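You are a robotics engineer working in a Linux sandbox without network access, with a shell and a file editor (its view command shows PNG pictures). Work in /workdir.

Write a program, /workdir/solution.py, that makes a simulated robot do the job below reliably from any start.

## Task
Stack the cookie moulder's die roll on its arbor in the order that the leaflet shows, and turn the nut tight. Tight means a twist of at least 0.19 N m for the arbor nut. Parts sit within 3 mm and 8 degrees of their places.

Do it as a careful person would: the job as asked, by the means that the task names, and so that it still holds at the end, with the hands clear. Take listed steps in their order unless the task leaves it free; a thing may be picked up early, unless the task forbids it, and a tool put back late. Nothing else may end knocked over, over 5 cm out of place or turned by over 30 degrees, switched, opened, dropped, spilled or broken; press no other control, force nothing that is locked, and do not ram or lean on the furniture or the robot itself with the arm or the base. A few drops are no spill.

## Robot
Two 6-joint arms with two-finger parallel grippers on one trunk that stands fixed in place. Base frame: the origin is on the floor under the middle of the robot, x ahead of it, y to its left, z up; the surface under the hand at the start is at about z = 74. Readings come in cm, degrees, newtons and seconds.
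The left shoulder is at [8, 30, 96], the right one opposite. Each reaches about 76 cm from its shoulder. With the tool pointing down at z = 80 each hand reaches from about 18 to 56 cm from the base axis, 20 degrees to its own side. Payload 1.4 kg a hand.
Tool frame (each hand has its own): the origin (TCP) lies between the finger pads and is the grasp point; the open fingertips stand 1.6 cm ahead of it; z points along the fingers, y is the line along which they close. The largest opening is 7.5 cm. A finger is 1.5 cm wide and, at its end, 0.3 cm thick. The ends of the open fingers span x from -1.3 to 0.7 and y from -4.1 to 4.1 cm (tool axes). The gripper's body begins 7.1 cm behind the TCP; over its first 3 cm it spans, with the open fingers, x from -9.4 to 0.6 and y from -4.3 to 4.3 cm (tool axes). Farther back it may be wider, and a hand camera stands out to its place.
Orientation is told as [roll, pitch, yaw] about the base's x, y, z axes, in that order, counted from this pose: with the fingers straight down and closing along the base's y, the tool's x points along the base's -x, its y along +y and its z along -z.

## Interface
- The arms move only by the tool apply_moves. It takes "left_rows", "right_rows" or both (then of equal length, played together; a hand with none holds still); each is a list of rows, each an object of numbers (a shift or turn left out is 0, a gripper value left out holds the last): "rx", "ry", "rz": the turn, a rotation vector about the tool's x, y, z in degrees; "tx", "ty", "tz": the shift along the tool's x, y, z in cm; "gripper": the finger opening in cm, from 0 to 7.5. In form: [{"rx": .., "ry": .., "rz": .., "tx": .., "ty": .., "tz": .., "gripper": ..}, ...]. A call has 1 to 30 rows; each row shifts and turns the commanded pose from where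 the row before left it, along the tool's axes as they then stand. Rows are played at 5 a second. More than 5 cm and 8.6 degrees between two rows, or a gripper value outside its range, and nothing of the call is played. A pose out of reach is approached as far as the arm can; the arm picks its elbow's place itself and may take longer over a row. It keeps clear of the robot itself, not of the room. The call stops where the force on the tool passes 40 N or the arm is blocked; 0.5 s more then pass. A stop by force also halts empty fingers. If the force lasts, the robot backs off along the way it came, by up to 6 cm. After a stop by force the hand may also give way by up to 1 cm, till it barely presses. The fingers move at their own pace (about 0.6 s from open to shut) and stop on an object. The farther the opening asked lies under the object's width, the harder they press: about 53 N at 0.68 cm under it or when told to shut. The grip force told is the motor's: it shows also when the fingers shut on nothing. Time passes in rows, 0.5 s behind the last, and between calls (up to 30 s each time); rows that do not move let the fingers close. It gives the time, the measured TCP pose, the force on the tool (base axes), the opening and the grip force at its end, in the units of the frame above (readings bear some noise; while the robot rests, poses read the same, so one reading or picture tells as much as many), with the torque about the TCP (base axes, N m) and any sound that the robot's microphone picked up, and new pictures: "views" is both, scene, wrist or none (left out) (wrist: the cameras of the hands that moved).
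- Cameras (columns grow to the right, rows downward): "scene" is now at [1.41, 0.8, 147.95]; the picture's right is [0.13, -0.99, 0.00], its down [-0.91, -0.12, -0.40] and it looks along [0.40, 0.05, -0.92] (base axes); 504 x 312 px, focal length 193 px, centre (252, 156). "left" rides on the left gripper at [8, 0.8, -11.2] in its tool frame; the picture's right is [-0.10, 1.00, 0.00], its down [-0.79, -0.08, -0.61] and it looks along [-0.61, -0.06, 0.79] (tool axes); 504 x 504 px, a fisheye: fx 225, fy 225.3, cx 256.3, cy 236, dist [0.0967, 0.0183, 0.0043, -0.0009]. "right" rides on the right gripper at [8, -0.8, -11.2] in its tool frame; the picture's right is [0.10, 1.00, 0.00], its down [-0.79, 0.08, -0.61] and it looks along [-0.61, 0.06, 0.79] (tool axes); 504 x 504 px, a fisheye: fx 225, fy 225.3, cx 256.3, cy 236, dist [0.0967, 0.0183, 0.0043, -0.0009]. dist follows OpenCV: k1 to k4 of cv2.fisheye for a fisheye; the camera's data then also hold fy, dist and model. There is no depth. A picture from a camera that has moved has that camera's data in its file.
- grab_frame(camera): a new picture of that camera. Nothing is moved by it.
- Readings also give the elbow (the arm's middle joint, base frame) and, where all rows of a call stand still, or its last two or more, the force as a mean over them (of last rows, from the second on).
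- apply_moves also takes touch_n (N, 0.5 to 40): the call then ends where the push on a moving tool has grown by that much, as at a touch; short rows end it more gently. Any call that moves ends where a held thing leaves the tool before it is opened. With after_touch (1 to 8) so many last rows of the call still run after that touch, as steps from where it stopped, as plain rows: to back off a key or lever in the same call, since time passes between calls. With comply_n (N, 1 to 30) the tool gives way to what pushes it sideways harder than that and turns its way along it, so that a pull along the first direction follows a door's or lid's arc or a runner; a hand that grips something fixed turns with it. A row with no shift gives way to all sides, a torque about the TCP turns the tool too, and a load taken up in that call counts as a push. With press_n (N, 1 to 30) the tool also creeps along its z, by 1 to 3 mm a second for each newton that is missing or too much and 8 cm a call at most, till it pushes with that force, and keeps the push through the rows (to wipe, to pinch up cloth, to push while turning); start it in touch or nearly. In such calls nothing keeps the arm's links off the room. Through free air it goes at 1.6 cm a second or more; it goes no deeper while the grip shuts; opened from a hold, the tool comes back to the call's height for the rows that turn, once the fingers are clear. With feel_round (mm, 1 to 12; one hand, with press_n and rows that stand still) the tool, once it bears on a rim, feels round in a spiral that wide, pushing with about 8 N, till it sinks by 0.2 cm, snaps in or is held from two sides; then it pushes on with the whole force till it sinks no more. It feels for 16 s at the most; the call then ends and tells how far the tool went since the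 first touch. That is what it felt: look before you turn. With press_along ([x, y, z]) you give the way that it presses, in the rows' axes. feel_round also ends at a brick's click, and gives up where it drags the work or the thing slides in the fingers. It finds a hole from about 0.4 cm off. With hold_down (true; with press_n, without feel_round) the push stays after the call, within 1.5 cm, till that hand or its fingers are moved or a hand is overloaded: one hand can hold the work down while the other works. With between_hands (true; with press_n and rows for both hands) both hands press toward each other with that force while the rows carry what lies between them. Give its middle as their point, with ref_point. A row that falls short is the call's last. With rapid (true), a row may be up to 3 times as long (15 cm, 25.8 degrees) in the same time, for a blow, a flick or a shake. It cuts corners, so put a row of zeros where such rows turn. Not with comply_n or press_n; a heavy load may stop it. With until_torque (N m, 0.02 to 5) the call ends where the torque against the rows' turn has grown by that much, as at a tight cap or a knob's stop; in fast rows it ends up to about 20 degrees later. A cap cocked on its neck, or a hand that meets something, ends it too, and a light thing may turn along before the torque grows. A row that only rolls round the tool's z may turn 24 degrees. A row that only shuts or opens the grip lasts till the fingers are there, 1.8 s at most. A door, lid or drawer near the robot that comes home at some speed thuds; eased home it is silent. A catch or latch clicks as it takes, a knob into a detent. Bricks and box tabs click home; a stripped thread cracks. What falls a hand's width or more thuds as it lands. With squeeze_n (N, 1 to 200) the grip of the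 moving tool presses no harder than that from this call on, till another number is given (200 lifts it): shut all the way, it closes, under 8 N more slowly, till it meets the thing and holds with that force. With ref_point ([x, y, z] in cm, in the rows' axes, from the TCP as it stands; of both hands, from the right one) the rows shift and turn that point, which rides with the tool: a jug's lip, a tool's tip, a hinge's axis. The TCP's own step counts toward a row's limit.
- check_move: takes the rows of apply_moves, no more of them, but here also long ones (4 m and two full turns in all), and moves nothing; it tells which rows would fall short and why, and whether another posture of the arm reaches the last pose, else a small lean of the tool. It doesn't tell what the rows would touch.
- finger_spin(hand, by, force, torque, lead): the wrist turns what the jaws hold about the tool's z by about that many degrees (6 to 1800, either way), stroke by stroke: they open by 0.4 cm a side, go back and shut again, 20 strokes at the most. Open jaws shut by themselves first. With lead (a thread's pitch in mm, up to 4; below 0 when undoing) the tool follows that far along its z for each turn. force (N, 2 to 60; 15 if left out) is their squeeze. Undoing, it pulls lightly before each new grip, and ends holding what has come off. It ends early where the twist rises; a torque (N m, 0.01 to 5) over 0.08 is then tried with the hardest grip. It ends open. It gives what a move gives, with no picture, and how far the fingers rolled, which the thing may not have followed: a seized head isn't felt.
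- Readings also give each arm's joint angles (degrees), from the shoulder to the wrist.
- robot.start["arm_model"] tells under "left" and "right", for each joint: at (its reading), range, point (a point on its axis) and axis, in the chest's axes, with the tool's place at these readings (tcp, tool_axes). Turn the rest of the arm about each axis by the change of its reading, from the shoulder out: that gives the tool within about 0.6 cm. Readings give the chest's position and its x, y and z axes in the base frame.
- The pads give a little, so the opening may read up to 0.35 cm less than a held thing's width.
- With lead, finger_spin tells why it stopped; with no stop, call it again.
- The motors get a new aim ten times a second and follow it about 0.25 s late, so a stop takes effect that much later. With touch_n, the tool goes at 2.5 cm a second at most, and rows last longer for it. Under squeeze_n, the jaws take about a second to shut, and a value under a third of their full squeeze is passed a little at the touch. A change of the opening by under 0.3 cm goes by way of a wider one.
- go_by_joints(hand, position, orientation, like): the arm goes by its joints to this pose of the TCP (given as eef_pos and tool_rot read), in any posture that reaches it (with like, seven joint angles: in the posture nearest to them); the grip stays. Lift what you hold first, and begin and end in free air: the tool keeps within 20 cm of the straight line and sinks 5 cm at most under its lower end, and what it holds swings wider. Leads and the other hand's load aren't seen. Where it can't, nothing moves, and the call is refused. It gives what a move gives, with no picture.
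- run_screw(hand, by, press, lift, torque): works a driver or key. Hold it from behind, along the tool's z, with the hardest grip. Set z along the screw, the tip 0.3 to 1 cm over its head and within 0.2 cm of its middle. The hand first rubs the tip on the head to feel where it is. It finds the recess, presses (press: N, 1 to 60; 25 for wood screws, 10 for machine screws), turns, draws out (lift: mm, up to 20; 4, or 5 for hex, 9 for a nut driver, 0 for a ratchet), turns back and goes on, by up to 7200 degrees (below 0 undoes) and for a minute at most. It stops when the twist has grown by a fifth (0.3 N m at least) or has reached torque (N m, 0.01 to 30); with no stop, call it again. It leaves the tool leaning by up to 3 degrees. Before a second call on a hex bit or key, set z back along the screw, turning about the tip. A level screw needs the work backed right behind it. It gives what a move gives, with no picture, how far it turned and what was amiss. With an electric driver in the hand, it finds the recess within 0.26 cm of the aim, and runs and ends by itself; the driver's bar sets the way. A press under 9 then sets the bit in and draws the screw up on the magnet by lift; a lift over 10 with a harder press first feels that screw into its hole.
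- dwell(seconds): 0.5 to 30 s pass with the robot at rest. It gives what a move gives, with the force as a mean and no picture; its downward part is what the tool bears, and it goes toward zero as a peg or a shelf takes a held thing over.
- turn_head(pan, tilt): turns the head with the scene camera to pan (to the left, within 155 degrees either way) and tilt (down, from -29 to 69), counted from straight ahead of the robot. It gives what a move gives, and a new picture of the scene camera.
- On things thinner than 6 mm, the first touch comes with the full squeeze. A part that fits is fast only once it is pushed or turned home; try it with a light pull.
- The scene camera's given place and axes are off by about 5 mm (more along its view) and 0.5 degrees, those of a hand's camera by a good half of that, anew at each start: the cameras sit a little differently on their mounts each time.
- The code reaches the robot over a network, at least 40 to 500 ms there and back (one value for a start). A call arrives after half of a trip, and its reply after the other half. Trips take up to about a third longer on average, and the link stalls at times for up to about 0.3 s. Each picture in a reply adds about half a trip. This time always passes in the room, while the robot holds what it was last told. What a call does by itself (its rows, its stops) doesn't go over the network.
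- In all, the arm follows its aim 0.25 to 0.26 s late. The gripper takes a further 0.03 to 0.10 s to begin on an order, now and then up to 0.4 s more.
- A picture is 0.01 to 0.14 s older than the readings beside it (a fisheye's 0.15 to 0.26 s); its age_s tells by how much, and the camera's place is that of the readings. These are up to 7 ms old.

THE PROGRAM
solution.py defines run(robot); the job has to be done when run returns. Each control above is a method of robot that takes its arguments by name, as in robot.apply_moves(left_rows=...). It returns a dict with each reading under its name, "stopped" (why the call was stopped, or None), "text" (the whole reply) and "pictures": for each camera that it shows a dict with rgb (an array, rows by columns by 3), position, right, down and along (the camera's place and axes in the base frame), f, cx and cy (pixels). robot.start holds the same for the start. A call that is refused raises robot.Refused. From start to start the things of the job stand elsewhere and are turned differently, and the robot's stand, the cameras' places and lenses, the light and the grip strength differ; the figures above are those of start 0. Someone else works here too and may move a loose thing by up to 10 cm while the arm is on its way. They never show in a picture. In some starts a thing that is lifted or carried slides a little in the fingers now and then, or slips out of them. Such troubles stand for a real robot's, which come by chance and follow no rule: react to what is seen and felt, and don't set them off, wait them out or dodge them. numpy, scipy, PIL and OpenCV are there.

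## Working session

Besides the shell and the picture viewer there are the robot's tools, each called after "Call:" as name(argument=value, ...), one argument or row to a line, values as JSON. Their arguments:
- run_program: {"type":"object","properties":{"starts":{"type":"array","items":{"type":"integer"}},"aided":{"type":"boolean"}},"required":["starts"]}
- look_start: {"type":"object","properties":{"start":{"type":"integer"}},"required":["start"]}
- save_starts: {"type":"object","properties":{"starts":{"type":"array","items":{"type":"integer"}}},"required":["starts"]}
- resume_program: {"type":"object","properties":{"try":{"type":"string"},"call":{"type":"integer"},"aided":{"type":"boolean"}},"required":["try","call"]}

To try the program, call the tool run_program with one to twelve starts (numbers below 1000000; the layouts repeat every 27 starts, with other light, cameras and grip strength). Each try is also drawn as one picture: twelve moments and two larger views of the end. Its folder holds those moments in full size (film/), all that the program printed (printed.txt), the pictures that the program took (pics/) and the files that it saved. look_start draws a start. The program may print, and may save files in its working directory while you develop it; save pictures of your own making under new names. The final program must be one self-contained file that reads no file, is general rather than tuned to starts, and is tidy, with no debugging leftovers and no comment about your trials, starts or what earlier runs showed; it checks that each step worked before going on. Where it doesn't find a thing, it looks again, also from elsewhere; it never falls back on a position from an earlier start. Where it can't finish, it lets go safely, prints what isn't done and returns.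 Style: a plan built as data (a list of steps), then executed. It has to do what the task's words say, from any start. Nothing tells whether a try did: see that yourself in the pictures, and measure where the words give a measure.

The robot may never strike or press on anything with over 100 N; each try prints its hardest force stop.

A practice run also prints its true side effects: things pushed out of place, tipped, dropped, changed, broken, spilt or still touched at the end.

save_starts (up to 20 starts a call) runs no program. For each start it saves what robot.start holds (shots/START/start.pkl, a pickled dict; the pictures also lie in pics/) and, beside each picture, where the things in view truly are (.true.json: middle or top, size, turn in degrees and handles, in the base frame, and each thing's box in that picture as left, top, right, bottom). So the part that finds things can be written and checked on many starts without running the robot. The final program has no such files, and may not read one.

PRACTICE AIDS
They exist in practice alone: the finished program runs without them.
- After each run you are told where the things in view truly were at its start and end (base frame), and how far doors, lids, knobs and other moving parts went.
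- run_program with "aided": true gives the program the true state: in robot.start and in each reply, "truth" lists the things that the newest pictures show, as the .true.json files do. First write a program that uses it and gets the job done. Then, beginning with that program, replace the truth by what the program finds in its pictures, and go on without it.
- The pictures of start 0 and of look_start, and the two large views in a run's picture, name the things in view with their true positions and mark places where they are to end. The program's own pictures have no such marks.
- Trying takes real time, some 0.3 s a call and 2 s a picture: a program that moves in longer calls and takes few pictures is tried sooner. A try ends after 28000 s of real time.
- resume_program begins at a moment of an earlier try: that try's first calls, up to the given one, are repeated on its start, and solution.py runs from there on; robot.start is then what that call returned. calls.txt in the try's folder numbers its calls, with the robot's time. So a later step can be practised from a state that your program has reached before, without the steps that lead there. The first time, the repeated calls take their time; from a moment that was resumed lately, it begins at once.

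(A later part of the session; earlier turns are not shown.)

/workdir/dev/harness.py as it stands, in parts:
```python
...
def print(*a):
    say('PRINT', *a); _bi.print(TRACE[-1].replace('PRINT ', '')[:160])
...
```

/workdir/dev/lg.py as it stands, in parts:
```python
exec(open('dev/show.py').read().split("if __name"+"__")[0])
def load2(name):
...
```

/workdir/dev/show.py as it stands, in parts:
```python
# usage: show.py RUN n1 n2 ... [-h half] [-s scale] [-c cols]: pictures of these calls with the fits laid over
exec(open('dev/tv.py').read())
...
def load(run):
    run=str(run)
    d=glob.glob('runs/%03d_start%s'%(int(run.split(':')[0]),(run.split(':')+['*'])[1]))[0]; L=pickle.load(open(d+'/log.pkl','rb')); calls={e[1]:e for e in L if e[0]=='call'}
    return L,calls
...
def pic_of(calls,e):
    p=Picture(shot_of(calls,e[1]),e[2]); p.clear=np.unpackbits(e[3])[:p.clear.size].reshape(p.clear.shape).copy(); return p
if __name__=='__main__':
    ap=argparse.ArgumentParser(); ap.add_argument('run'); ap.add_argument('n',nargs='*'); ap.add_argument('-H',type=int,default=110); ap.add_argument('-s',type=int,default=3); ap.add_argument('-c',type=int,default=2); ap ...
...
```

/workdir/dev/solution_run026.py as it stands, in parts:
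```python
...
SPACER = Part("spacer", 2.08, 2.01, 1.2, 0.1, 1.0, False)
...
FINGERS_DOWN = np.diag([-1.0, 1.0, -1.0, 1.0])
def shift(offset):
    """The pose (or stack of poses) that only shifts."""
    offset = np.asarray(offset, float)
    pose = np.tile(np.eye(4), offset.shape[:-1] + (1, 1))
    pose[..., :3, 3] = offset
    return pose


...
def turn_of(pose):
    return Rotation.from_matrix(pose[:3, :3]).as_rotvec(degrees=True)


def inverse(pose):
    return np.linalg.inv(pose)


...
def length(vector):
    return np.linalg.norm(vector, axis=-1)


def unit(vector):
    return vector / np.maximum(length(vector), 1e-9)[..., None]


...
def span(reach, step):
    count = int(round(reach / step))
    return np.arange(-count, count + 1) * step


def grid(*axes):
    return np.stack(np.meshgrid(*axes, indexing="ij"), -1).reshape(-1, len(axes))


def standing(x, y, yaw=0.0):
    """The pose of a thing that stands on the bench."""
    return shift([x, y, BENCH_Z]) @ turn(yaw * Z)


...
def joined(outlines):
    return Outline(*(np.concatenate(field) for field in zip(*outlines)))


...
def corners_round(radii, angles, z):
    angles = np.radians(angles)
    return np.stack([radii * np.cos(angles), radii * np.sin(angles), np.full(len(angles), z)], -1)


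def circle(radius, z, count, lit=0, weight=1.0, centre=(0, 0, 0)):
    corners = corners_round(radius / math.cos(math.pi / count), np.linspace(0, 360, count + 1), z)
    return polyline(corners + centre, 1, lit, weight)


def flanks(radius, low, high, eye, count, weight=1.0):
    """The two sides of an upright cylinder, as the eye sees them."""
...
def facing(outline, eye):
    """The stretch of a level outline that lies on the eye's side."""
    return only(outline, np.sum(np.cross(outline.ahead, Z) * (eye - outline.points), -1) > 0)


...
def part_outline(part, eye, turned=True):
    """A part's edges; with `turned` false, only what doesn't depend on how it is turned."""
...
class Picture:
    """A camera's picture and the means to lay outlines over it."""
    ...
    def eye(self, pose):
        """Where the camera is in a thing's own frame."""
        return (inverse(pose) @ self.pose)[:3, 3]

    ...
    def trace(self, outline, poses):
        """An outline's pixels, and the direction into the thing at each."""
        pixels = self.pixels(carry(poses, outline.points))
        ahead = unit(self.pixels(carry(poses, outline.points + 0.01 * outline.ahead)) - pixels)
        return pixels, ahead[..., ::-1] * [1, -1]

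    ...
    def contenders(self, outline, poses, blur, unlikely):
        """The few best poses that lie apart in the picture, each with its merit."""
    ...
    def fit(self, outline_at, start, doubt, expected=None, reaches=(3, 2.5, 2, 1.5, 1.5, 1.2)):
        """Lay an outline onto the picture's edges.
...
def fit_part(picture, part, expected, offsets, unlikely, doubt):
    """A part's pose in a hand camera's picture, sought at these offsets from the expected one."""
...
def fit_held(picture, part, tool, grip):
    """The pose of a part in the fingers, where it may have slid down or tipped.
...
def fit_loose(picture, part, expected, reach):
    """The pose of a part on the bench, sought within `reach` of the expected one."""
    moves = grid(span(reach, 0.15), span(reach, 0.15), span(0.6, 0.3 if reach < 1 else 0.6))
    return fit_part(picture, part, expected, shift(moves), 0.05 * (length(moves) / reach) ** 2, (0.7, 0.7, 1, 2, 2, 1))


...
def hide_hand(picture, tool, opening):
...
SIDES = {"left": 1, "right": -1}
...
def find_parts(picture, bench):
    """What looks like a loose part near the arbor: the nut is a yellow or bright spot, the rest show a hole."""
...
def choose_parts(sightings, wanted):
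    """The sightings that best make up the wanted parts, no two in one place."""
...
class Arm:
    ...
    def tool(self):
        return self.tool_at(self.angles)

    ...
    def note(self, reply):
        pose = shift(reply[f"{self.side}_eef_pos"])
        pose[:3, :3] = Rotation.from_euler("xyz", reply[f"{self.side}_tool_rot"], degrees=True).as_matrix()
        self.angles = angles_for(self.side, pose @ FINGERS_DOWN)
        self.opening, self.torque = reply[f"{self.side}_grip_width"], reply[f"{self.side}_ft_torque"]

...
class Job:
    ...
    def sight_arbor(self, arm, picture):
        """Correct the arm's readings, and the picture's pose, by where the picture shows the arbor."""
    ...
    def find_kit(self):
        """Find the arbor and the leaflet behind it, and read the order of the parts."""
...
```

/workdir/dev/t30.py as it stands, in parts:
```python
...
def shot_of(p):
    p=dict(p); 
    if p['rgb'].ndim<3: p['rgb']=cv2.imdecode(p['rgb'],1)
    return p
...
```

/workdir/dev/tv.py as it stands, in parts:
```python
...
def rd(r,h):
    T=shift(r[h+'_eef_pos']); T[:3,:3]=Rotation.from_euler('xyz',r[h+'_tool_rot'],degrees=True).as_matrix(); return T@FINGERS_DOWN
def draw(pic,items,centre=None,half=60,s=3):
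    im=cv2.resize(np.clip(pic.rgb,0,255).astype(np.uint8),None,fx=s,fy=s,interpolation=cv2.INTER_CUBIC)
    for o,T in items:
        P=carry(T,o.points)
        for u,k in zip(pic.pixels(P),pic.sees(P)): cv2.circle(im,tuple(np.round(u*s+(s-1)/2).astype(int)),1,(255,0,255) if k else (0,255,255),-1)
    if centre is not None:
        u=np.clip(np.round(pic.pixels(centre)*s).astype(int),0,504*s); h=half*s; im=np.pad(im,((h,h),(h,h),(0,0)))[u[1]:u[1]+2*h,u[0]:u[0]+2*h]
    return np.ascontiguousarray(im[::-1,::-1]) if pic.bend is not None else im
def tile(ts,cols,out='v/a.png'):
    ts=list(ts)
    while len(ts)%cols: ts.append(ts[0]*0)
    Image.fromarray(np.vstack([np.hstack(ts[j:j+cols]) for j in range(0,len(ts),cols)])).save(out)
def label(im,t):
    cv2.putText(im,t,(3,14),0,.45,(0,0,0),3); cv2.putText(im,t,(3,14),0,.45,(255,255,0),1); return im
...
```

```bash
cd /workdir && cat dev/tv.py | head -40 && cat > dev/replay.py <<'E'
exec(open('dev/show.py').read().split("if __name"+"__")[0])
import json
def shot(d,name):
    s=json.load(open(f'{d}/pics/{name}.json')); s['rgb']=cv2.imread(f'{d}/pics/{name}.png')[...,::-1].copy(); return s
def nominal(side):
    L,C=load('27:529')
    for n,e in C.items():
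        r=e[4]
        if side in r.get('pictures',{}):
            s=dict(r['pictures'][side]); s['rgb']=np.zeros((504,504,3))
            pose=shift(r[side+'_eef_pos']); pose[:3,:3]=Rotation.from_euler('xyz',r[side+'_tool_rot'],degrees=True).as_matrix()
            return inverse(pose@FINGERS_DOWN)@Picture(s).pose
NOM={s:nominal(s) for s in SIDES}
def reply(side,s,w):
    T=Picture(s).pose@inverse(NOM[side])@FINGERS_DOWN
    return {side+'_eef_pos':T[:3,3],side+'_tool_rot':Rotation.from_matrix(T[:3,:3]).as_euler('xyz',degrees=True),side+'_grip_width':w,side+'_ft_torque':[0,0,0],'pictures':{side:s}}
class Fake:
    Refused=KeyError
    def __init__(s,d):
        s.d=d; s.start={'pictures':{}}
        for side in SIDES:
            r=reply(side,shot(d,'000_'+side),7.5); s.start['pictures'].update(r.pop('pictures')); s.start.update(r)
    def turn_head(s,**k): return {'pictures':{'scene':shot(s.d,s.next)}}
def look(job,name,w):
    side=name.split('_')[1]; arm=job.arms[list(SIDES).index(side)]; s=shot(job.robot.d,name); arm.note(reply(side,s,w))
    p=Picture(s,arm.tool@arm.mount); hide_hand(p,arm.tool,arm.opening); return arm,p
def begin(d,first='009_scene'):
    f=Fake(d); f.next=first; job=Job(f); job.find_kit(); return job
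E
cat > dev/t51.py <<'E'
exec(open('dev/replay.py').read())
job=begin('runs/026_start529'); print(job.bench.arbor[:3,3])
arm,p=look(job,'014_right',7.5); job.sight_arbor(arm,p); print(arm.offset.round(1),arm.nudge.round(1))
tiles=[]
for names in (('018_right','021_right'),('041_right','044_right')):
    pose=standing(59.84,-1.41)
    for name,reach in zip(names,(2.5,.6)):
        arm,p=look(job,name,6.4); f=fit_loose(p,SPACER,pose,reach); print(name,arm.tool[:3,3].round(1),'found %.2f'%f.found,f.pose[:3,3].round(2)); pose=f.pose
        tiles.append(label(draw(p,[(part_outline(SPACER,p.eye(pose)),pose)],pose[:3,3],55,5),name))
tile(tiles,2)
E
python3 dev/t51.py
```

```text
import sys; sys.path.insert(0,'dev')
import glob,pickle,time,json
from PIL import Image
exec(''.join(open(f).read() for f in sorted(glob.glob('src/[1-4]*.py'))))
np.set_printoptions(suppress=True,linewidth=170,precision=2)
def rd(r,h):
    T=shift(r[h+'_eef_pos']); T[:3,:3]=Rotation.from_euler('xyz',r[h+'_tool_rot'],degrees=True).as_matrix(); return T@FINGERS_DOWN
def draw(pic,items,centre=None,half=60,s=3):
    im=cv2.resize(np.clip(pic.rgb,0,255).astype(np.uint8),None,fx=s,fy=s,interpolation=cv2.INTER_CUBIC)
    for o,T in items:
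        P=carry(T,o.points)
        for u,k in zip(pic.pixels(P),pic.sees(P)): cv2.circle(im,tuple(np.round(u*s+(s-1)/2).astype(int)),1,(255,0,255) if k else (0,255,255),-1)
    if centre is not None:
        u=np.clip(np.round(pic.pixels(centre)*s).astype(int),0,504*s); h=half*s; im=np.pad(im,((h,h),(h,h),(0,0)))[u[1]:u[1]+2*h,u[0]:u[0]+2*h]
    return np.ascontiguousarray(im[::-1,::-1]) if pic.bend is not None else im
def tile(ts,cols,out='v/a.png'):
    ts=list(ts)
    while len(ts)%cols: ts.append(ts[0]*0)
    Image.fromarray(np.vstack([np.hstack(ts[j:j+cols]) for j in range(0,len(ts),cols)])).save(out)
def label(im,t):
    cv2.putText(im,t,(3,14),0,.45,(0,0,0),3); cv2.putText(im,t,(3,14),0,.45,(255,255,0),1); return im
PARTS={p.name:p for p in (GEAR,SPACER,BLUE,WHITE,GREEN,COLLAR,NUT)}
def truth(i):
    T={}
    for c in ['scene','left','right']:
        for t in json.load(open(f'shots/{i}/pics/000_{c}.true.json'))['things']:
            T[(t['name'],tuple(t['centre']))]=t
    return list(T.values())Traceback (most recent call last):
  File "/workdir/dev/t51.py", line 2, in <module>
    job=begin('runs/026_start529'); print(job.bench.arbor[:3,3])
  File "<string>", line 28, in begin
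NameError: name 'Job' is not defined
```

View /workdir/v/a.png

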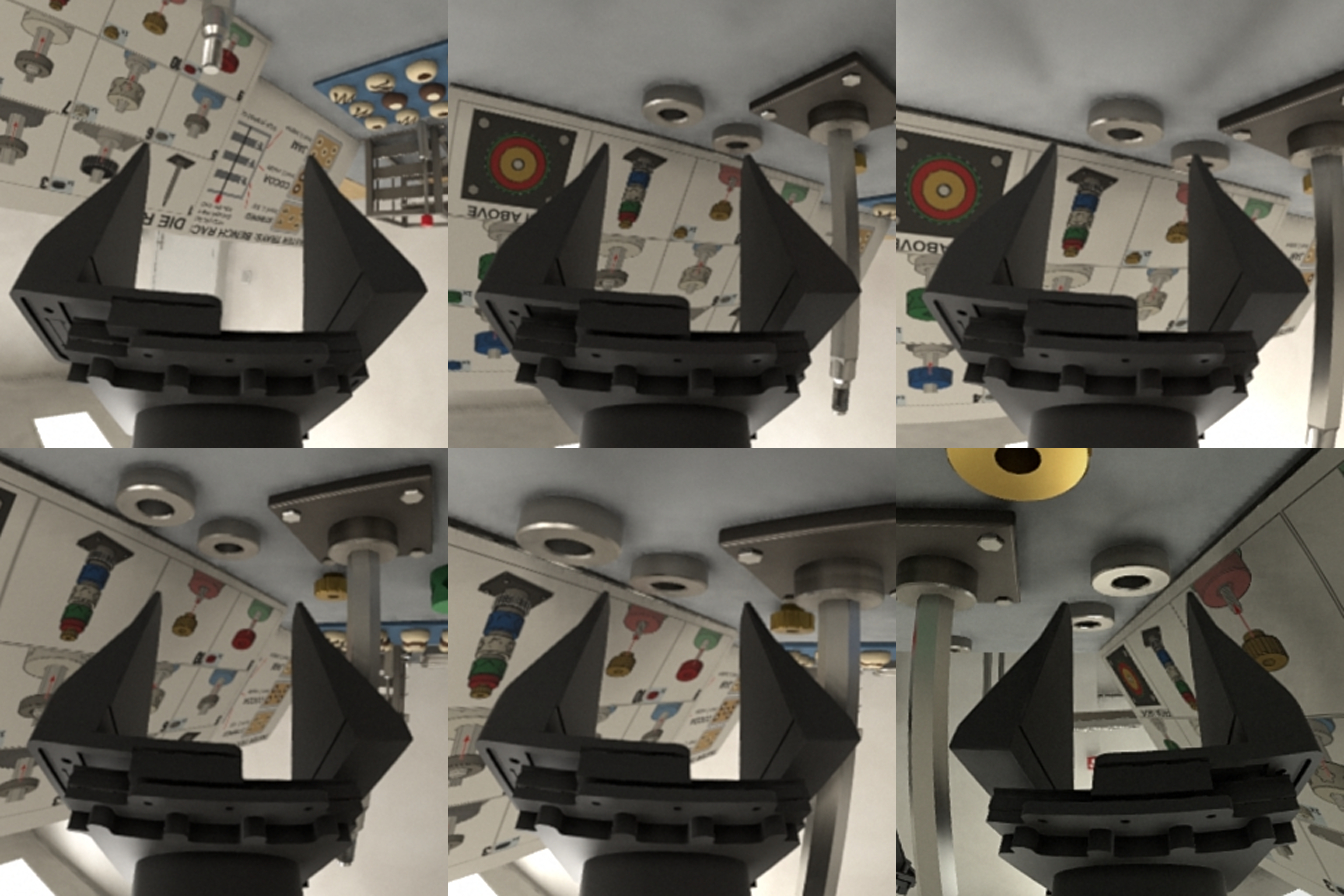

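```bash
cd /workdir && sed -i "1a exec(''.join(open(f).read() for f in sorted(glob.glob('src/[5-7]*.py'))))" dev/replay.py && sed -i "s/for names in (('018_right','021_right'),('041_right','044_right')):/for names,xy in ((('018_right','021_right'),(59.84,-1.41)),(('041_right','044_right'),(61.1,5.67))):/; s/pose=standing(59.84,-1.41)/pose=standing(*xy)/" dev/t51.py && python3 dev/t51.py
```

```text
[52.59  7.13 74.  ]
[ 1.   0.8 -0.7 -0.8  2.1  0.1] [0.5 1.2 0.2]
018_right [54.7 -4.  80.6] found 0.59 [59.75 -1.59 73.67]
021_right [57.5 -2.6 77.8] found 0.46 [59.72 -1.5  73.58]
041_right [57.5  1.4 80.9] found 0.68 [61.08  6.19 73.61]
044_right [59.1  4.3 77.2] found 0.71 [60.72  5.54 73.85]
```

View /workdir/v/a.png

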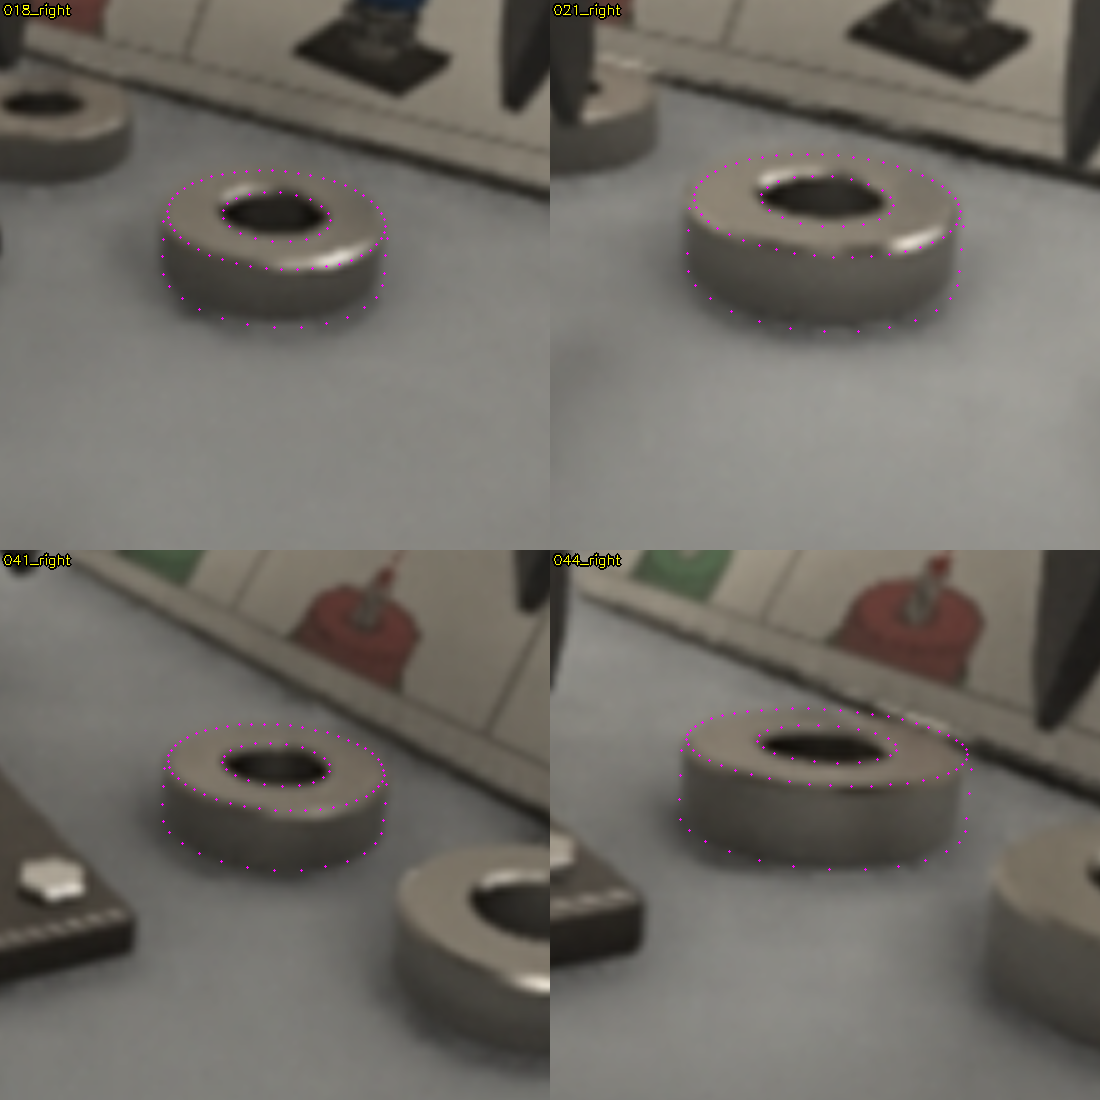

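```bash
cd /workdir && cat > dev/t52.py <<'E'
exec(open('dev/replay.py').read())
job=begin('runs/026_start529')
for n in ('010_scene','036_scene','056_scene','083_scene'):
    p=Picture(shot(job.robot.d,n)); print(n,[(t.pose[:2,3].round(1).tolist(),round(t.score,2)) for t in choose_parts(find_parts(p,job.bench),job.order) if t.part is SPACER])
arm,p=look(job,'014_right',7.5); job.sight_arbor(arm,p)
for names,xy in ((('018_right','021_right'),(59.84,-1.41)),(('041_right','044_right'),(61.1,5.67))):
  for dt in (.7,2,4):
    pose=standing(*xy)
    for name,reach in zip(names,(2.5,.6)):
        arm,p=look(job,name,6.4)
        moves = grid(span(reach, 0.15), span(reach, 0.15), span(0.6, 0.3 if reach < 1 else 0.6))
        f=fit_part(p, SPACER, pose, shift(moves), 0.05 * (length(moves) / reach) ** 2, (dt, dt, 1, 2, 2, 1))
        print(name,dt,'found %.2f'%f.found,f.pose[:3,3].round(2),turn_of(f.pose).round(1),'dist %.2f'%length(p.eye(f.pose))); pose=f.pose
E
python3 dev/t52.py
```

```text
010_scene [([61.1, 5.7], np.float64(1.01)), ([59.8, -1.5], np.float64(0.77)), ([48.9, -11.7], np.float64(0.69))]
036_scene [([61.1, 5.7], np.float64(1.03)), ([61.7, -0.5], np.float64(0.81)), ([49.1, -11.5], np.float64(0.68))]
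056_scene [([61.7, -0.5], np.float64(0.79)), ([50.7, 43.1], np.float64(0.55)), ([48.9, -11.7], np.float64(0.68))]
083_scene [([50.7, -3.4], np.float64(0.87)), ([61.6, -0.5], np.float64(0.8)), ([49.0, -11.5], np.float64(0.68))]
018_right 0.7 found 0.59 [59.75 -1.59 73.67] [0.3 0.2 0. ] dist 21.69
021_right 0.7 found 0.46 [59.72 -1.5  73.58] [-0.   0.3  0. ] dist 17.64
018_right 2 found 0.61 [59.71 -1.59 73.7 ] [ 1.   0.5 -0. ] dist 21.65
021_right 2 found 0.47 [59.64 -1.54 73.61] [0.1 1.6 0. ] dist 17.54
018_right 4 found 0.58 [59.69 -1.57 73.72] [ 1.6  0.6 -0. ] dist 21.63
021_right 4 found 0.50 [59.47 -1.63 73.69] [-1.8  3.3  0.1] dist 17.33
041_right 0.7 found 0.68 [61.08  6.19 73.61] [-0.1  0.3  0. ] dist 21.88
044_right 0.7 found 0.71 [60.72  5.54 73.85] [-0.8  0.2  0. ] dist 16.63
041_right 2 found 0.70 [61.02  6.11 73.65] [-0.2  0.5  0. ] dist 21.78
044_right 2 found 0.66 [60.93  5.99 73.68] [-0.6  1.4 -0. ] dist 17.14
041_right 4 found 0.72 [61.01  6.11 73.66] [-0.2  0.6  0. ] dist 21.77
044_right 4 found 0.65 [60.91  5.97 73.68] [-0.7  1.6  0. ] dist 17.12
```

```bash
cd /workdir && cat > dev/t53.py <<'E'
exec(open('dev/show.py').read().split("if __name"+"__")[0])
import re,collections
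R=collections.defaultdict(list)
for d in sorted(sum([glob.glob('runs/0%s_*'%r) for r in sys.argv[1:]],[])):
    L=pickle.load(open(d+'/log.pkl','rb')); T=open(d+'/trace.txt').read().splitlines()
    picks=[(int(l.split()[0][1:]),int(l.split('tilt ')[1].split()[0])) for l in T if ' PICK ' in l]+[(9999,0)]
    for (n,tilt),(m,_) in zip(picks,picks[1:]):
        es=[e for e in L if e[0]=='part' and n<e[1]<=m]
        held=[e for e in es if e[5][2,3]>90]
        if len(es)>2 and held:
            e=held[0]; eye=(inverse(e[5])@e[2])[:3,3]; away=-unit(eye*[1,1,0]); dd=(inverse(e[5])@e[6][0])[:3,3]
            R[e[4][-6:] if 'ring' not in e[4] else 'ring',tilt>=30].append((dd@away,dd[2],es[1][6][1],d[10:]+'#%d'%n))
for k in sorted(R):
    a=np.array([r[:3] for r in R[k]]); w=max(R[k],key=lambda r:r[0])
    print(k,len(a),'away mean %.2f sd %.2f min %.2f max %.2f'%(a[:,0].mean(),a[:,0].std(),a[:,0].min(),a[:,0].max()),'dz %.2f sd %.2f'%(a[:,1].mean(),a[:,1].std()),'found %.2f'%a[:,2].mean(),w[3])
E
python3 dev/t53.py 25 27
```

```text
('collar', False) 2 away mean 0.15 sd 0.01 min 0.15 max 0.16 dz 0.00 sd 0.01 found 0.92 tart441#202
('collar', True) 13 away mean 0.02 sd 0.15 min -0.35 max 0.28 dz 0.04 sd 0.09 found 0.90 tart517#254
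('e gear', False) 1 away mean -0.16 sd 0.00 min -0.16 max -0.16 dz -0.10 sd 0.00 found 0.92 tart441#8
('e gear', True) 14 away mean 0.09 sd 0.23 min -0.38 max 0.54 dz -0.03 sd 0.14 found 0.82 tart443#8
('or nut', False) 3 away mean 0.09 sd 0.05 min 0.03 max 0.15 dz 0.03 sd 0.09 found 0.90 tart439#211
('or nut', True) 12 away mean -0.01 sd 0.12 min -0.19 max 0.24 dz 0.04 sd 0.15 found 0.95 tart447#227
('ring', False) 3 away mean 0.07 sd 0.19 min -0.12 max 0.33 dz 0.03 sd 0.07 found 0.89 tart441#180
('ring', True) 42 away mean -0.08 sd 0.13 min -0.41 max 0.22 dz 0.09 sd 0.11 found 0.86 tart437#207
('spacer', False) 6 away mean -0.14 sd 0.11 min -0.32 max 0.04 dz -0.01 sd 0.07 found 0.89 tart517#55
('spacer', True) 39 away mean -0.02 sd 0.25 min -0.66 max 0.67 dz 0.06 sd 0.16 found 0.77 tart454#100
```

```bash
cd /workdir && ls runs/026_start519/pics | grep png | tail -12 | tr '\n' ' '; echo; awk '$1>=325 {printf "%s:%s:%s ",$1,$2,substr($4,1,2)}' runs/026_start519/calls.txt; echo; ls runs/026_start517/pics | grep png | head -12 | tr '\n' ' '; echo;  awk '$1>=7 && $1<30 {printf "%s:%s:%s ",$1,$2,substr($4,1,2)}' runs/026_start517/calls.txt; echo; grep -A40 "STEP 13" runs/027_start519/trace.txt | cut -c1-150
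```

```text
326_left.png 328_left.png 332_left.png 334_left.png 341_left.png 343_left.png 353_left.png 355_left.png 358_left.png 367_left.png 371_left.png 438_left.png 
325:623.5:ap 326:624.4:ap 327:626.4:ap 328:627.3:ap 329:628.2:ap 330:629.4:ap 331:630.3:ap 332:633.0:ap 333:638.7:ap 334:642.8:ap 335:648.6:ap 336:653.0:ap 337:658.1:ap 338:662.2:ap 339:668.0:ap 340:672.1:ap 341:677.3:ap 342:681.4:ap 343:687.0:ap 344:691.2:ap 345:696.5:ap 346:700.7:ap 347:706.0:ap 348:710.2:ap 349:715.5:ap 350:719.9:ap 351:725.4:ap 352:729.5:ap 353:735.5:ap 354:739.6:ap 355:746.1:ap 356:750.3:ap 357:756.0:ap 358:760.2:ap 359:765.5:ap 360:769.7:ap 361:775.8:ap 362:780.0:ap 363:785.3:ap 364:789.4:ap 365:794.8:ap 366:799.0:ap 367:804.1:ap 368:808.4:ap 369:811.9:ap 370:813.2:ap 371:814.1:ap 372:815.5:ap 373:816.4:ap 374:817.4:ap 375:818.3:ap 376:819.2:ap 377:820.1:ap 378:822.1:ap 379:823.0:ap 380:824.7:ap 381:825.7:ap 382:826.6:ap 383:827.7:ap 384:828.9:ap 385:829.8:ap 386:830.9:ap 387:832.4:ap 388:833.3:ap 389:840.2:ap 390:841.3:ap 
000_left.png 000_right.png 000_scene.png 009_scene.png 010_scene.png 013_right.png 018_scene.png 021_right.png 025_right.png 027_right.png 044_scene.png 049_right.png 
7:13.7:tu 8:16.2:tu 9:25.2:ap 10:26.3:ap 11:29.1:go 12:30.2:ap 13:36.7:ap 14:38.0:tu 15:48.2:ap 16:49.3:ap 17:52.6:ap 18:56.8:ap 19:57.9:ap 20:59.6:ap 21:60.7:ap 22:62.5:ap 23:63.6:ap 24:64.7:ap 25:66.9:ap 26:69.2:ap 27:77.2:ap 28:78.7:ap 29:81.5:ap 
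#320 632s STEP 13 turn the nut tight
#321 634s   sweep left 2 [52.9  1.4 98.9] err [ 0.14 -0.04  0.38] F [-9.1  7.4 -4.9] w 5.54
#322 635s   fit arbor False 0.78 tip d [-0.08 -0.12 -0.09] [-0.2  0.3 -0.1]
#322 635s   corr left [-1.3  2.3  0.1  1.6  1.1  0.6] [ 2.5 -1.4  1.5]
#322 635s   SEAT arbor nut 0.82 dh 1.12
#323 637s   grip 4.86 4.83 0.00 F [-0.8 -0.3  0.6]
#324 639s   sweep left 3 [53.7  0.8 97.5] err [-0.07 -0.07 -0.53] F [-0.7  0.3  0.1] w 4.83
#325 640s   fit arbor False 0.87 tip d [0.11 0.35 0.1 ] [ 0.3 -0.4  0.5]
#325 640s   corr left [-1.1  3.  -1.1  2.4  0.6  0.7] [ 2.4 -1.4  1.3]
#326 642s   glide 1 [53.8  0.9 95.2] err [-0.01 -0.1   0.26] [-0.1 -0.3 -0.2] F [ 4.2 -2.7  1.7] w 4.83
#327 643s   settle 1 [53.8  0.9 95.1] err [-0.05  0.01  0.04] [ 0.  -0.1 -0.2] F [-0.6  0.4  0.5] w 4.83
#328 646s   stroke 4.86 err [0.23 0.13 0.37] [-0.6 -0.7 -0.3] F [-5.4  6.4 -2.6] T [-0.06 -0.04 -0.05] w 4.83
#329 652s   stroke 0 err [ 0.1  -0.56  0.56] [-1.3 -0.3  0.5] F [ 1.6 -1.4  0. ] T [-0.04  0.34  0.08] w 3.30
#330 656s   stroke 4.86 err [0.14 0.09 0.34] [-0.3 -0.2  0.1] F [-6.3  7.6 -3. ] T [-0.05 -0.02 -0.06] w 4.90
#331 661s   stroke 0 err [ 0.09 -0.56  0.49] [-1.1 -0.4  0.3] F [-9.1  2.  -0.8] T [-0.06  0.01  0.11] w 3.23
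#332 666s   stroke 4.86 err [0.08 0.07 0.16] [-0.3 -0.4  0.1] F [-5.5  7.5 -2.3] T [-0.06 -0.06 -0.01] w 4.83
#333 671s   stroke 0 err [ 0.1  -0.51  0.43] [-1.  -0.6  0. ] F [-10.2   1.6  -0.2] T [-0.12  0.12  0.09] w 3.20
#334 675s   stroke 4.86 err [0.04 0.05 0.  ] [-0.2 -0.2 -0.1] F [-5.2  6.1 -2.2] T [-0.02 -0.04 -0.08] w 4.79
#335 681s   stroke 0 err [ 0.1  -0.48  0.26] [-0.2 -0.7 -0.1] F [-10.3   1.9   0. ] T [-0.04  0.    0.06] w 3.26
#336 685s   stroke 4.86 err [0.06 0.09 0.08] [-0.2 -0.3  0.1] F [-5.6  7.4 -2.4] T [-0.07  0.01 -0.05] w 4.90
#337 690s   stroke 0 err [ 0.08 -0.54  0.31] [-0.9 -0.2  0.1] F [-10.7   1.2  -0.7] T [-0.1  -0.03  0.12] w 3.30
#338 694s   stroke 4.86 err [-0.06  0.05  0.14] [ 0.2 -0.  -0. ] F [-3.8  6.  -1. ] T [-0.08  0.04 -0.09] w 4.90
#339 700s   stroke 0 err [ 0.1  -0.41  0.34] [-0.6  0.1  0.5] F [-5.4  1.6 -0.4] T [-0.11  0.2   0.05] w 3.26
#340 705s   stroke 4.86 err [0.11 0.1  0.04] [ 0.2 -0.1 -0.1] F [-5.6  6.2 -3.2] T [-0.07 -0.01 -0.04] w 4.86
#341 710s   stroke 0 err [ 0.07 -0.48  0.31] [-0.8 -0.4 -0.1] F [-10.7   2.4   0.6] T [-0.14  0.    0.07] w 3.23
#342 714s   stroke 4.86 err [-0.03 -0.    0.01] [ 0.1 -0.1  0.1] F [-5.5  7.2 -2. ] T [-0.04 -0.04 -0.11] w 4.83
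#343 720s   stroke 0 err [ 0.08 -0.45  0.22] [-0.6 -0.5 -0.2] F [-11.3   1.1  -0.2] T [-0.1  -0.05  0.13] w 3.26
#344 724s   stroke 4.86 err [ 0.01  0.09 -0.06] [ 0.1 -0.1  0.1] F [-6.6  7.2 -2.4] T [-0.07 -0.04 -0.05] w 4.86
#345 731s   stroke 0 err [ 0.09 -0.46  0.17] [-0.8 -0.2  0.3] F [-6.7 -0.4 -0.1] T [0.05 0.17 0.1 ] w 3.30
#346 735s   stroke 4.86 err [-0.01  0.06  0.03] [-0.2  0.1  0.3] F [-5.8  7.6 -3.3] T [-0.07 -0.01 -0.08] w 4.90
#347 742s   stroke 0 err [ 0.08 -0.43  0.21] [-0.7  0.1  0. ] F [-9.9  0.8 -1.2] T [-0.07 -0.03  0.1 ] w 3.26
#348 746s   stroke 4.86 err [-0.06  0.03 -0.07] [-0. -0. -0.] F [-5.6  7.4 -3.3] T [-0.06 -0.04 -0.08] w 4.90
#349 752s   stroke 0 err [ 0.09 -0.4   0.17] [-0.6 -0.1  0. ] F [-10.8   2.3   0.6] T [-0.13 -0.03  0.11] w 3.23
#350 756s   stroke 4.86 err [0.01 0.08 0.  ] [ 0.1 -0.2 -0.1] F [-4.9  6.3 -2.2] T [-0.06 -0.02 -0.05] w 4.83
#351 762s   stroke 0 err [ 0.08 -0.4   0.2 ] [-0.5 -0.5 -0.2] F [-10.5   2.4  -1.6] T [-0.09 -0.22  0.11] w 3.26
#352 766s   stroke 4.86 err [ 0.02  0.07 -0.01] [0.2 0.1 0. ] F [-6.3  7.9 -1.9] T [-0.08 -0.01 -0.08] w 4.86
#353 772s   stroke 0 err [ 0.08 -0.47  0.21] [-0.7 -0.2  0.3] F [-9.9  1.1  0.2] T [-0.09  0.06  0.11] w 3.30
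#354 776s   stroke 4.86 err [-0.03 -0.04  0.05] [-0.1 -0.2 -0.2] F [-4.5  7.4 -2.7] T [-0.07 -0.04 -0.06] w 4.90
#355 782s   stroke 0 err [ 0.04 -0.45  0.28] [-0.6  0.1  0.1] F [-7.1  0.5  0.2] T [-0.07 -0.03  0.1 ] w 3.30
#356 786s   stroke 4.86 err [-0.01  0.01  0.04] [ 0.2  0.1 -0.2] F [-6.   7.3 -3.2] T [-0.09 -0.01 -0.09] w 4.90
#357 792s   stroke 0 err [ 0.07 -0.48  0.23] [-0.7 -0.   0.2] F [-7.1  1.3  0.1] T [-0.15  0.15  0.04] w 3.23
```

```bash
cd /workdir && nproc && cat > dev/t54.py <<'E'
exec(open('dev/replay.py').read())
from multiprocessing import Pool
def one(d):
    try: L=pickle.load(open(d+'/log.pkl','rb'))
    except Exception: return []
    T=open(d+'/trace.txt').read().splitlines(); C={e[1]:e for e in L if e[0]=='call'}; out=[]
    picks=[(int(l.split()[0][1:]),int(l.split('tilt ')[1].split()[0]),l.split('] ')[1].split()[0]) for l in T if ' PICK ' in l]+[(9999,0,0)]
    for (n,tilt,side),(m,_,_) in zip(picks,picks[1:]):
        es=[e for e in L if e[0]=='part' and n<e[1]<=m]
        if len(es)<3 or es[2][5][2,3]<90 or es[1][5][2,3]>80: continue
        h=es[2]; part=PARTS[h[4]]; p=pic_of(C,h); tool=p.pose@inverse(NOM[side])
        f=fit_held(p,part,tool,inverse(tool)@h[5])
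        if f.found<.7: continue
        true=es[1][6][0]@inverse(h[5])@f.pose     # the part as held, carried back to the bench
        out.append(dict(tag=d[5:]+'#%d'%es[1][1],part=part.name,tilt=tilt,true=true,looks=[(shot_of(C,e[1]),e[2],e[3],e[5]) for e in es[:2]]))
    return out
if __name__=='__main__':
    ds=sorted(sum([glob.glob('runs/0%s_*'%r) for r in (16,19,21,25,27)],[]))
    with Pool(4) as P: D=sum(P.map(one,ds),[])
    pickle.dump(D,open('dev/picks.pkl','wb')); print(len(D))
E
time python3 dev/t54.py
```

```text
2
412
real	1m1.010s
user	1m41.090s
sys	0m16.463s
```

```bash
cd /workdir && cat > dev/t55.py <<'E'
exec(open('dev/replay.py').read())
from multiprocessing import Pool
D=[d for d in pickle.load(open('dev/picks.pkl','rb')) if d['part']==(sys.argv[1] if len(sys.argv)>1 else 'spacer') and d['tilt']>=25]
def pic(l):
    p=Picture(l[0],l[1]); p.clear=np.unpackbits(l[2])[:p.clear.size].reshape(p.clear.shape).copy(); return p
def outline(part,eye,V):
    lit=V.get('lit',0)
    return joined([circle(part.bore*V.get('bs',1), part.height-V.get('bz',0), 20, V.get('bl',0), V.get('bw',1.)), circle(V.get('face',part.face), part.height, 48,0,V.get('fw',1.)),
                   facing(circle(part.radius, part.under, 28, lit, V.get('uw',.4)), eye),
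                   flanks(part.radius, part.under, part.height, eye, V.get('nf',3), V.get('kw',.5))])
VS={'base':{},'tilt2':dict(dt=2),'uw0':dict(uw=.05),'uw1':dict(uw=1.),'kw1':dict(kw=1.,nf=6),'kw2':dict(kw=2.,nf=6),'bw.3':dict(bw=.3),'bl':dict(bl=-1),'kw1 tilt2':dict(kw=1.,nf=6,dt=2)}
if len(sys.argv)>2: VS=eval(sys.argv[2])
def one(d):
    part=PARTS[d['part']]; ps=[pic(l) for l in d['looks']]; row=[]
    away=unit((d['true'][:3,3]-ps[1].pose[:3,3])*[1,1,0])
    for V in VS.values():
        pose=d['looks'][0][3]; dt=V.get('dt',.7); es=[]
        for p,reach in zip(ps,(1.5,.6)):
            moves = grid(span(reach, 0.15), span(reach, 0.15), span(0.6, 0.3 if reach < 1 else 0.6))
            if reach>1: pose=standing(*d['looks'][1][3][:2,3])
            plain=lambda eye: outline(part,eye,V)
            fits=[(m,p.fit(plain,s,(dt,dt,1,2,2,V.get('dz',1)),pose,(2.5,2,1.5,1.2,1.2))) for m,s in p.contenders(plain(p.eye(pose)),pose@shift(moves),1.2,0.05*(length(moves)/reach)**2)]
            f=max(fits,key=lambda f:f[0]+f[1].found)[1]; pose=f.pose
            es+=[(d['true'][:3,3]-pose[:3,3])@away,f.found]
        row.append(es)
    return row
if __name__=='__main__':
    with Pool(2) as P: R=np.array(P.map(one,D))
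    print(len(D))
    for k,name in enumerate(VS):
        e=R[:,k,2]; m=(R[:,k,0]+R[:,k,2])/2
        print('%-12s near mean %.2f sd %.3f range %.2f %.2f found %.2f min %.2f | far %.2f sd %.3f | avg sd %.3f range %.2f %.2f'%(name,e.mean(),e.std(),e.min(),e.max(),R[:,k,3].mean(),R[:,k,3].min(),R[:,k,0].mean(),R[:,k,0].std(),m.std(),m.min(),m.max()), D[np.argmax(e)]['tag'])
E
time python3 dev/t55.py spacer
```

```text
116
base         near mean -0.03 sd 0.235 range -0.58 0.84 found 0.80 min 0.52 | far 0.07 sd 0.283 | avg sd 0.240 range -0.53 1.02 021_start410#198
tilt2        near mean -0.04 sd 0.220 range -0.53 0.77 found 0.81 min 0.54 | far 0.04 sd 0.285 | avg sd 0.239 range -0.54 0.95 021_start410#198
uw0          near mean -0.04 sd 0.266 range -0.59 0.85 found 0.81 min 0.53 | far 0.09 sd 0.323 | avg sd 0.279 range -0.61 1.02 021_start410#198
uw1          near mean -0.03 sd 0.171 range -0.49 0.66 found 0.80 min 0.52 | far 0.03 sd 0.206 | avg sd 0.176 range -0.47 0.64 021_start410#198
kw1          near mean -0.01 sd 0.179 range -0.52 0.66 found 0.80 min 0.57 | far 0.07 sd 0.224 | avg sd 0.192 range -0.48 0.84 021_start410#198
kw2          near mean 0.01 sd 0.159 range -0.46 0.58 found 0.80 min 0.59 | far 0.10 sd 0.200 | avg sd 0.171 range -0.40 0.59 021_start410#198
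bw.3         near mean -0.00 sd 0.267 range -0.50 1.08 found 0.82 min 0.56 | far 0.11 sd 0.299 | avg sd 0.269 range -0.46 1.16 021_start431#155
bl           near mean -0.03 sd 0.233 range -0.57 0.84 found 0.80 min 0.51 | far 0.07 sd 0.281 | avg sd 0.240 range -0.52 1.01 021_start410#198
kw1 tilt2    near mean -0.01 sd 0.168 range -0.49 0.61 found 0.80 min 0.56 | far 0.05 sd 0.218 | avg sd 0.184 range -0.45 0.74 021_start410#198
real	1m8.552s
user	2m7.482s
sys	0m1.538s
```

```bash
cd /workdir && V="{'base':{},'k2u1':dict(kw=2.,nf=6,uw=1.),'k2u1t1.5':dict(kw=2.,nf=6,uw=1.,dt=1.5),'k1.5u.8t1.5':dict(kw=1.5,nf=6,uw=.8,dt=1.5),'k3u1.5t1.5':dict(kw=3.,nf=6,uw=1.5,dt=1.5),'k1.5u1':dict(kw=1.5,nf=6,uw=1.)}"; for p in spacer 'end collar' 'arbor nut' 'white die ring' 'blue die ring'; do echo $p; python3 dev/t55.py "$p" "$V" | cut -c1-150; done
```

```text
spacer
116
base         near mean -0.03 sd 0.235 range -0.58 0.84 found 0.80 min 0.52 | far 0.07 sd 0.283 | avg sd 0.240 range -0.53 1.02 021_start410#198
k2u1         near mean 0.01 sd 0.146 range -0.42 0.52 found 0.79 min 0.58 | far 0.09 sd 0.193 | avg sd 0.160 range -0.36 0.56 021_start410#198
k2u1t1.5     near mean 0.02 sd 0.173 range -0.37 1.05 found 0.79 min 0.50 | far 0.07 sd 0.223 | avg sd 0.192 range -0.36 1.22 025_start450#40
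k1.5u.8t1.5  near mean 0.00 sd 0.147 range -0.39 0.51 found 0.80 min 0.58 | far 0.06 sd 0.196 | avg sd 0.164 range -0.40 0.57 021_start410#198
k3u1.5t1.5   near mean 0.03 sd 0.173 range -0.38 1.05 found 0.79 min 0.47 | far 0.09 sd 0.231 | avg sd 0.194 range -0.32 1.19 025_start450#40
k1.5u1       near mean 0.00 sd 0.146 range -0.44 0.52 found 0.79 min 0.57 | far 0.07 sd 0.193 | avg sd 0.161 range -0.41 0.56 021_start410#198
end collar
44
base         near mean -0.01 sd 0.130 range -0.36 0.31 found 0.90 min 0.69 | far 0.13 sd 0.195 | avg sd 0.153 range -0.39 0.40 027_start517#259
k2u1         near mean -0.05 sd 0.107 range -0.36 0.15 found 0.92 min 0.78 | far -0.02 sd 0.137 | avg sd 0.115 range -0.41 0.16 019_start278#225
k2u1t1.5     near mean -0.05 sd 0.105 range -0.36 0.15 found 0.92 min 0.76 | far -0.04 sd 0.138 | avg sd 0.115 range -0.41 0.15 025_start448#254
k1.5u.8t1.5  near mean -0.05 sd 0.105 range -0.36 0.15 found 0.91 min 0.75 | far -0.03 sd 0.140 | avg sd 0.115 range -0.41 0.12 025_start448#254
k3u1.5t1.5   near mean -0.06 sd 0.105 range -0.36 0.15 found 0.93 min 0.78 | far -0.04 sd 0.139 | avg sd 0.115 range -0.41 0.15 025_start448#254
k1.5u1       near mean -0.05 sd 0.107 range -0.36 0.16 found 0.91 min 0.77 | far -0.02 sd 0.138 | avg sd 0.115 range -0.41 0.14 019_start278#225
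arbor nut
45
base         near mean 0.01 sd 0.117 range -0.22 0.26 found 0.95 min 0.84 | far 0.03 sd 0.168 | avg sd 0.138 range -0.19 0.35 019_start288#282
k2u1         near mean 0.09 sd 0.131 range -0.17 0.38 found 0.95 min 0.84 | far 0.08 sd 0.160 | avg sd 0.141 range -0.18 0.44 019_start288#282
k2u1t1.5     near mean 0.09 sd 0.131 range -0.19 0.39 found 0.95 min 0.86 | far 0.07 sd 0.168 | avg sd 0.145 range -0.22 0.42 019_start288#282
k1.5u.8t1.5  near mean 0.07 sd 0.127 range -0.20 0.36 found 0.95 min 0.86 | far 0.06 sd 0.167 | avg sd 0.143 range -0.22 0.41 019_start288#282
k3u1.5t1.5   near mean 0.10 sd 0.136 range -0.19 0.42 found 0.94 min 0.85 | far 0.08 sd 0.176 | avg sd 0.150 range -0.22 0.46 019_start288#282
k1.5u1       near mean 0.07 sd 0.125 range -0.18 0.36 found 0.95 min 0.86 | far 0.06 sd 0.155 | avg sd 0.136 range -0.19 0.40 019_start288#282
white die ring
44
base         near mean -0.06 sd 0.147 range -0.31 0.35 found 0.86 min 0.76 | far 0.16 sd 0.179 | avg sd 0.152 range -0.22 0.37 019_start282#124
k2u1         near mean -0.11 sd 0.127 range -0.36 0.25 found 0.81 min 0.70 | far 0.05 sd 0.177 | avg sd 0.136 range -0.32 0.31 019_start282#124
k2u1t1.5     near mean -0.11 sd 0.129 range -0.36 0.26 found 0.80 min 0.68 | far 0.04 sd 0.176 | avg sd 0.137 range -0.32 0.31 019_start282#124
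k1.5u.8t1.5  near mean -0.10 sd 0.129 range -0.35 0.27 found 0.82 min 0.73 | far 0.06 sd 0.174 | avg sd 0.136 range -0.30 0.31 019_start282#124
k3u1.5t1.5   near mean -0.14 sd 0.145 range -0.54 0.23 found 0.79 min 0.65 | far 0.01 sd 0.179 | avg sd 0.145 range -0.41 0.28 019_start282#124
k1.5u1       near mean -0.10 sd 0.125 range -0.34 0.28 found 0.81 min 0.71 | far 0.07 sd 0.175 | avg sd 0.136 range -0.29 0.32 019_start282#124
blue die ring
48
base         near mean -0.06 sd 0.117 range -0.24 0.36 found 0.87 min 0.79 | far -0.05 sd 0.139 | avg sd 0.124 range -0.27 0.36 019_start284#82
k2u1         near mean -0.10 sd 0.114 range -0.28 0.34 found 0.88 min 0.76 | far -0.12 sd 0.135 | avg sd 0.122 range -0.33 0.32 019_start284#82
k2u1t1.5     near mean -0.10 sd 0.113 range -0.28 0.34 found 0.88 min 0.75 | far -0.13 sd 0.134 | avg sd 0.121 range -0.32 0.32 019_start284#82
k1.5u.8t1.5  near mean -0.09 sd 0.114 range -0.26 0.33 found 0.88 min 0.78 | far -0.12 sd 0.135 | avg sd 0.122 range -0.32 0.32 019_start284#82
k3u1.5t1.5   near mean -0.10 sd 0.112 range -0.27 0.33 found 0.89 min 0.76 | far -0.14 sd 0.135 | avg sd 0.121 range -0.32 0.31 019_start284#82
k1.5u1       near mean -0.09 sd 0.112 range -0.27 0.34 found 0.88 min 0.78 | far -0.11 sd 0.136 | avg sd 0.121 range -0.31 0.33 019_start284#82
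```

```bash
cd /workdir && V="{'x2.5':dict(kw=1.25,uw=1.),'x3':dict(kw=1.5,uw=1.2),'x4':dict(kw=2.,uw=1.6),'k3u1':dict(kw=3.,uw=1.)}"; python3 dev/t55.py spacer "$V" | cut -c1-150
cat > dev/t56.py <<'E'
exec(open('dev/t55.py').read().split("def one")[0])
def one(k):
    d=D[k]; part=PARTS[d['part']]; p=pic(d['looks'][0]); rng=np.random.default_rng(k); row=[]
    for _ in range(2):
        a=rng.uniform(0,360); pose=shift(corners_round(rng.uniform(5.5,7),[a],0)[0])@standing(*d['true'][:2,3]); r=[]
        for V in VS.values():
            moves = grid(span(2.5, 0.15), span(2.5, 0.15), span(0.6, 0.6)); plain=lambda eye: outline(part,eye,V)
            fits=[(m,p.fit(plain,s,(.7,.7,1,2,2,1),pose,(2.5,2,1.5,1.2,1.2))) for m,s in p.contenders(plain(p.eye(pose)),pose@shift(moves),1.2,0.05*(length(moves)/2.5)**2)]
            r.append(max(fits,key=lambda f:f[0]+f[1].found)[1].found)
        row.append(r)
    return row
if __name__=='__main__':
    with Pool(2) as P: R=np.array(sum(P.map(one,range(len(D))),[]))
    for k,name in enumerate(VS): print(name,np.percentile(R[:,k],[25,50,75,90,95]),[(t,round((R[:,k]>t).mean(),2)) for t in (.46,.5,.54)])
E
python3 dev/t56.py spacer "{'base':{},'x3':dict(kw=1.5,uw=1.2),'k1.5u1':dict(kw=1.5,nf=6,uw=1.)}"
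```

```text
116
x2.5         near mean -0.02 sd 0.154 range -0.46 0.55 found 0.80 min 0.53 | far 0.04 sd 0.191 | avg sd 0.164 range -0.43 0.58 021_start410#198
x3           near mean -0.01 sd 0.150 range -0.44 0.53 found 0.79 min 0.49 | far 0.04 sd 0.186 | avg sd 0.161 range -0.42 0.57 021_start410#198
x4           near mean 0.00 sd 0.146 range -0.41 0.51 found 0.79 min 0.52 | far 0.05 sd 0.212 | avg sd 0.165 range -0.38 0.59 021_start410#198
k3u1         near mean 0.01 sd 0.146 range -0.43 0.50 found 0.79 min 0.55 | far 0.07 sd 0.192 | avg sd 0.161 range -0.37 0.55 021_start410#198
base [0.12 0.27 0.44 0.53 0.62] [(0.46, np.float64(0.2)), (0.5, np.float64(0.12)), (0.54, np.float64(0.1))]
x3 [0.13 0.25 0.4  0.51 0.63] [(0.46, np.float64(0.15)), (0.5, np.float64(0.11)), (0.54, np.float64(0.08))]
k1.5u1 [0.14 0.25 0.41 0.51 0.62] [(0.46, np.float64(0.2)), (0.5, np.float64(0.11)), (0.54, np.float64(0.08))]
```

```bash
cd /workdir && awk '$1>=292 && $1<=333 {printf "%s:%s:%s ",$1,$2,substr($4,1,2)}' runs/026_start519/calls.txt; echo; python3 - <<'E'
import cv2,numpy as np
d='runs/026_start519/pics/'
ims=[cv2.imread(d+n+'.png')[70:290,146:366][::-1,::-1] for n in ('343_left','353_left','355_left','358_left','367_left','371_left')]
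ims=[cv2.resize(i,None,fx=1.8,fy=1.8,interpolation=cv2.INTER_CUBIC) for i in ims]
cv2.imwrite('v/a.png',np.vstack([np.hstack(ims[:3]),np.hstack(ims[3:])]))
E
```

```text
292:563.3:ap 293:564.2:ap 294:565.2:ap 295:567.4:ap 296:569.5:ap 297:574.7:ap 298:575.6:ap 299:578.0:ap 300:578.9:ap 301:580.5:ap 302:581.4:ap 303:582.3:ap 304:584.5:ap 305:586.9:ap 306:588.0:ap 307:590.4:ap 308:591.7:ap 309:592.8:ap 310:594.8:ap 311:595.8:ap 312:597.1:ap 313:599.0:ap 314:599.9:ap 315:602.1:ap 316:603.1:ap 317:604.0:ap 318:606.5:ap 319:612.1:ap 320:613.1:go 321:614.4:ap 322:618.6:ap 323:619.5:ap 324:620.9:ap 325:623.5:ap 326:624.4:ap 327:626.4:ap 328:627.3:ap 329:628.2:ap 330:629.4:ap 331:630.3:ap 332:633.0:ap 333:638.7:ap 
```

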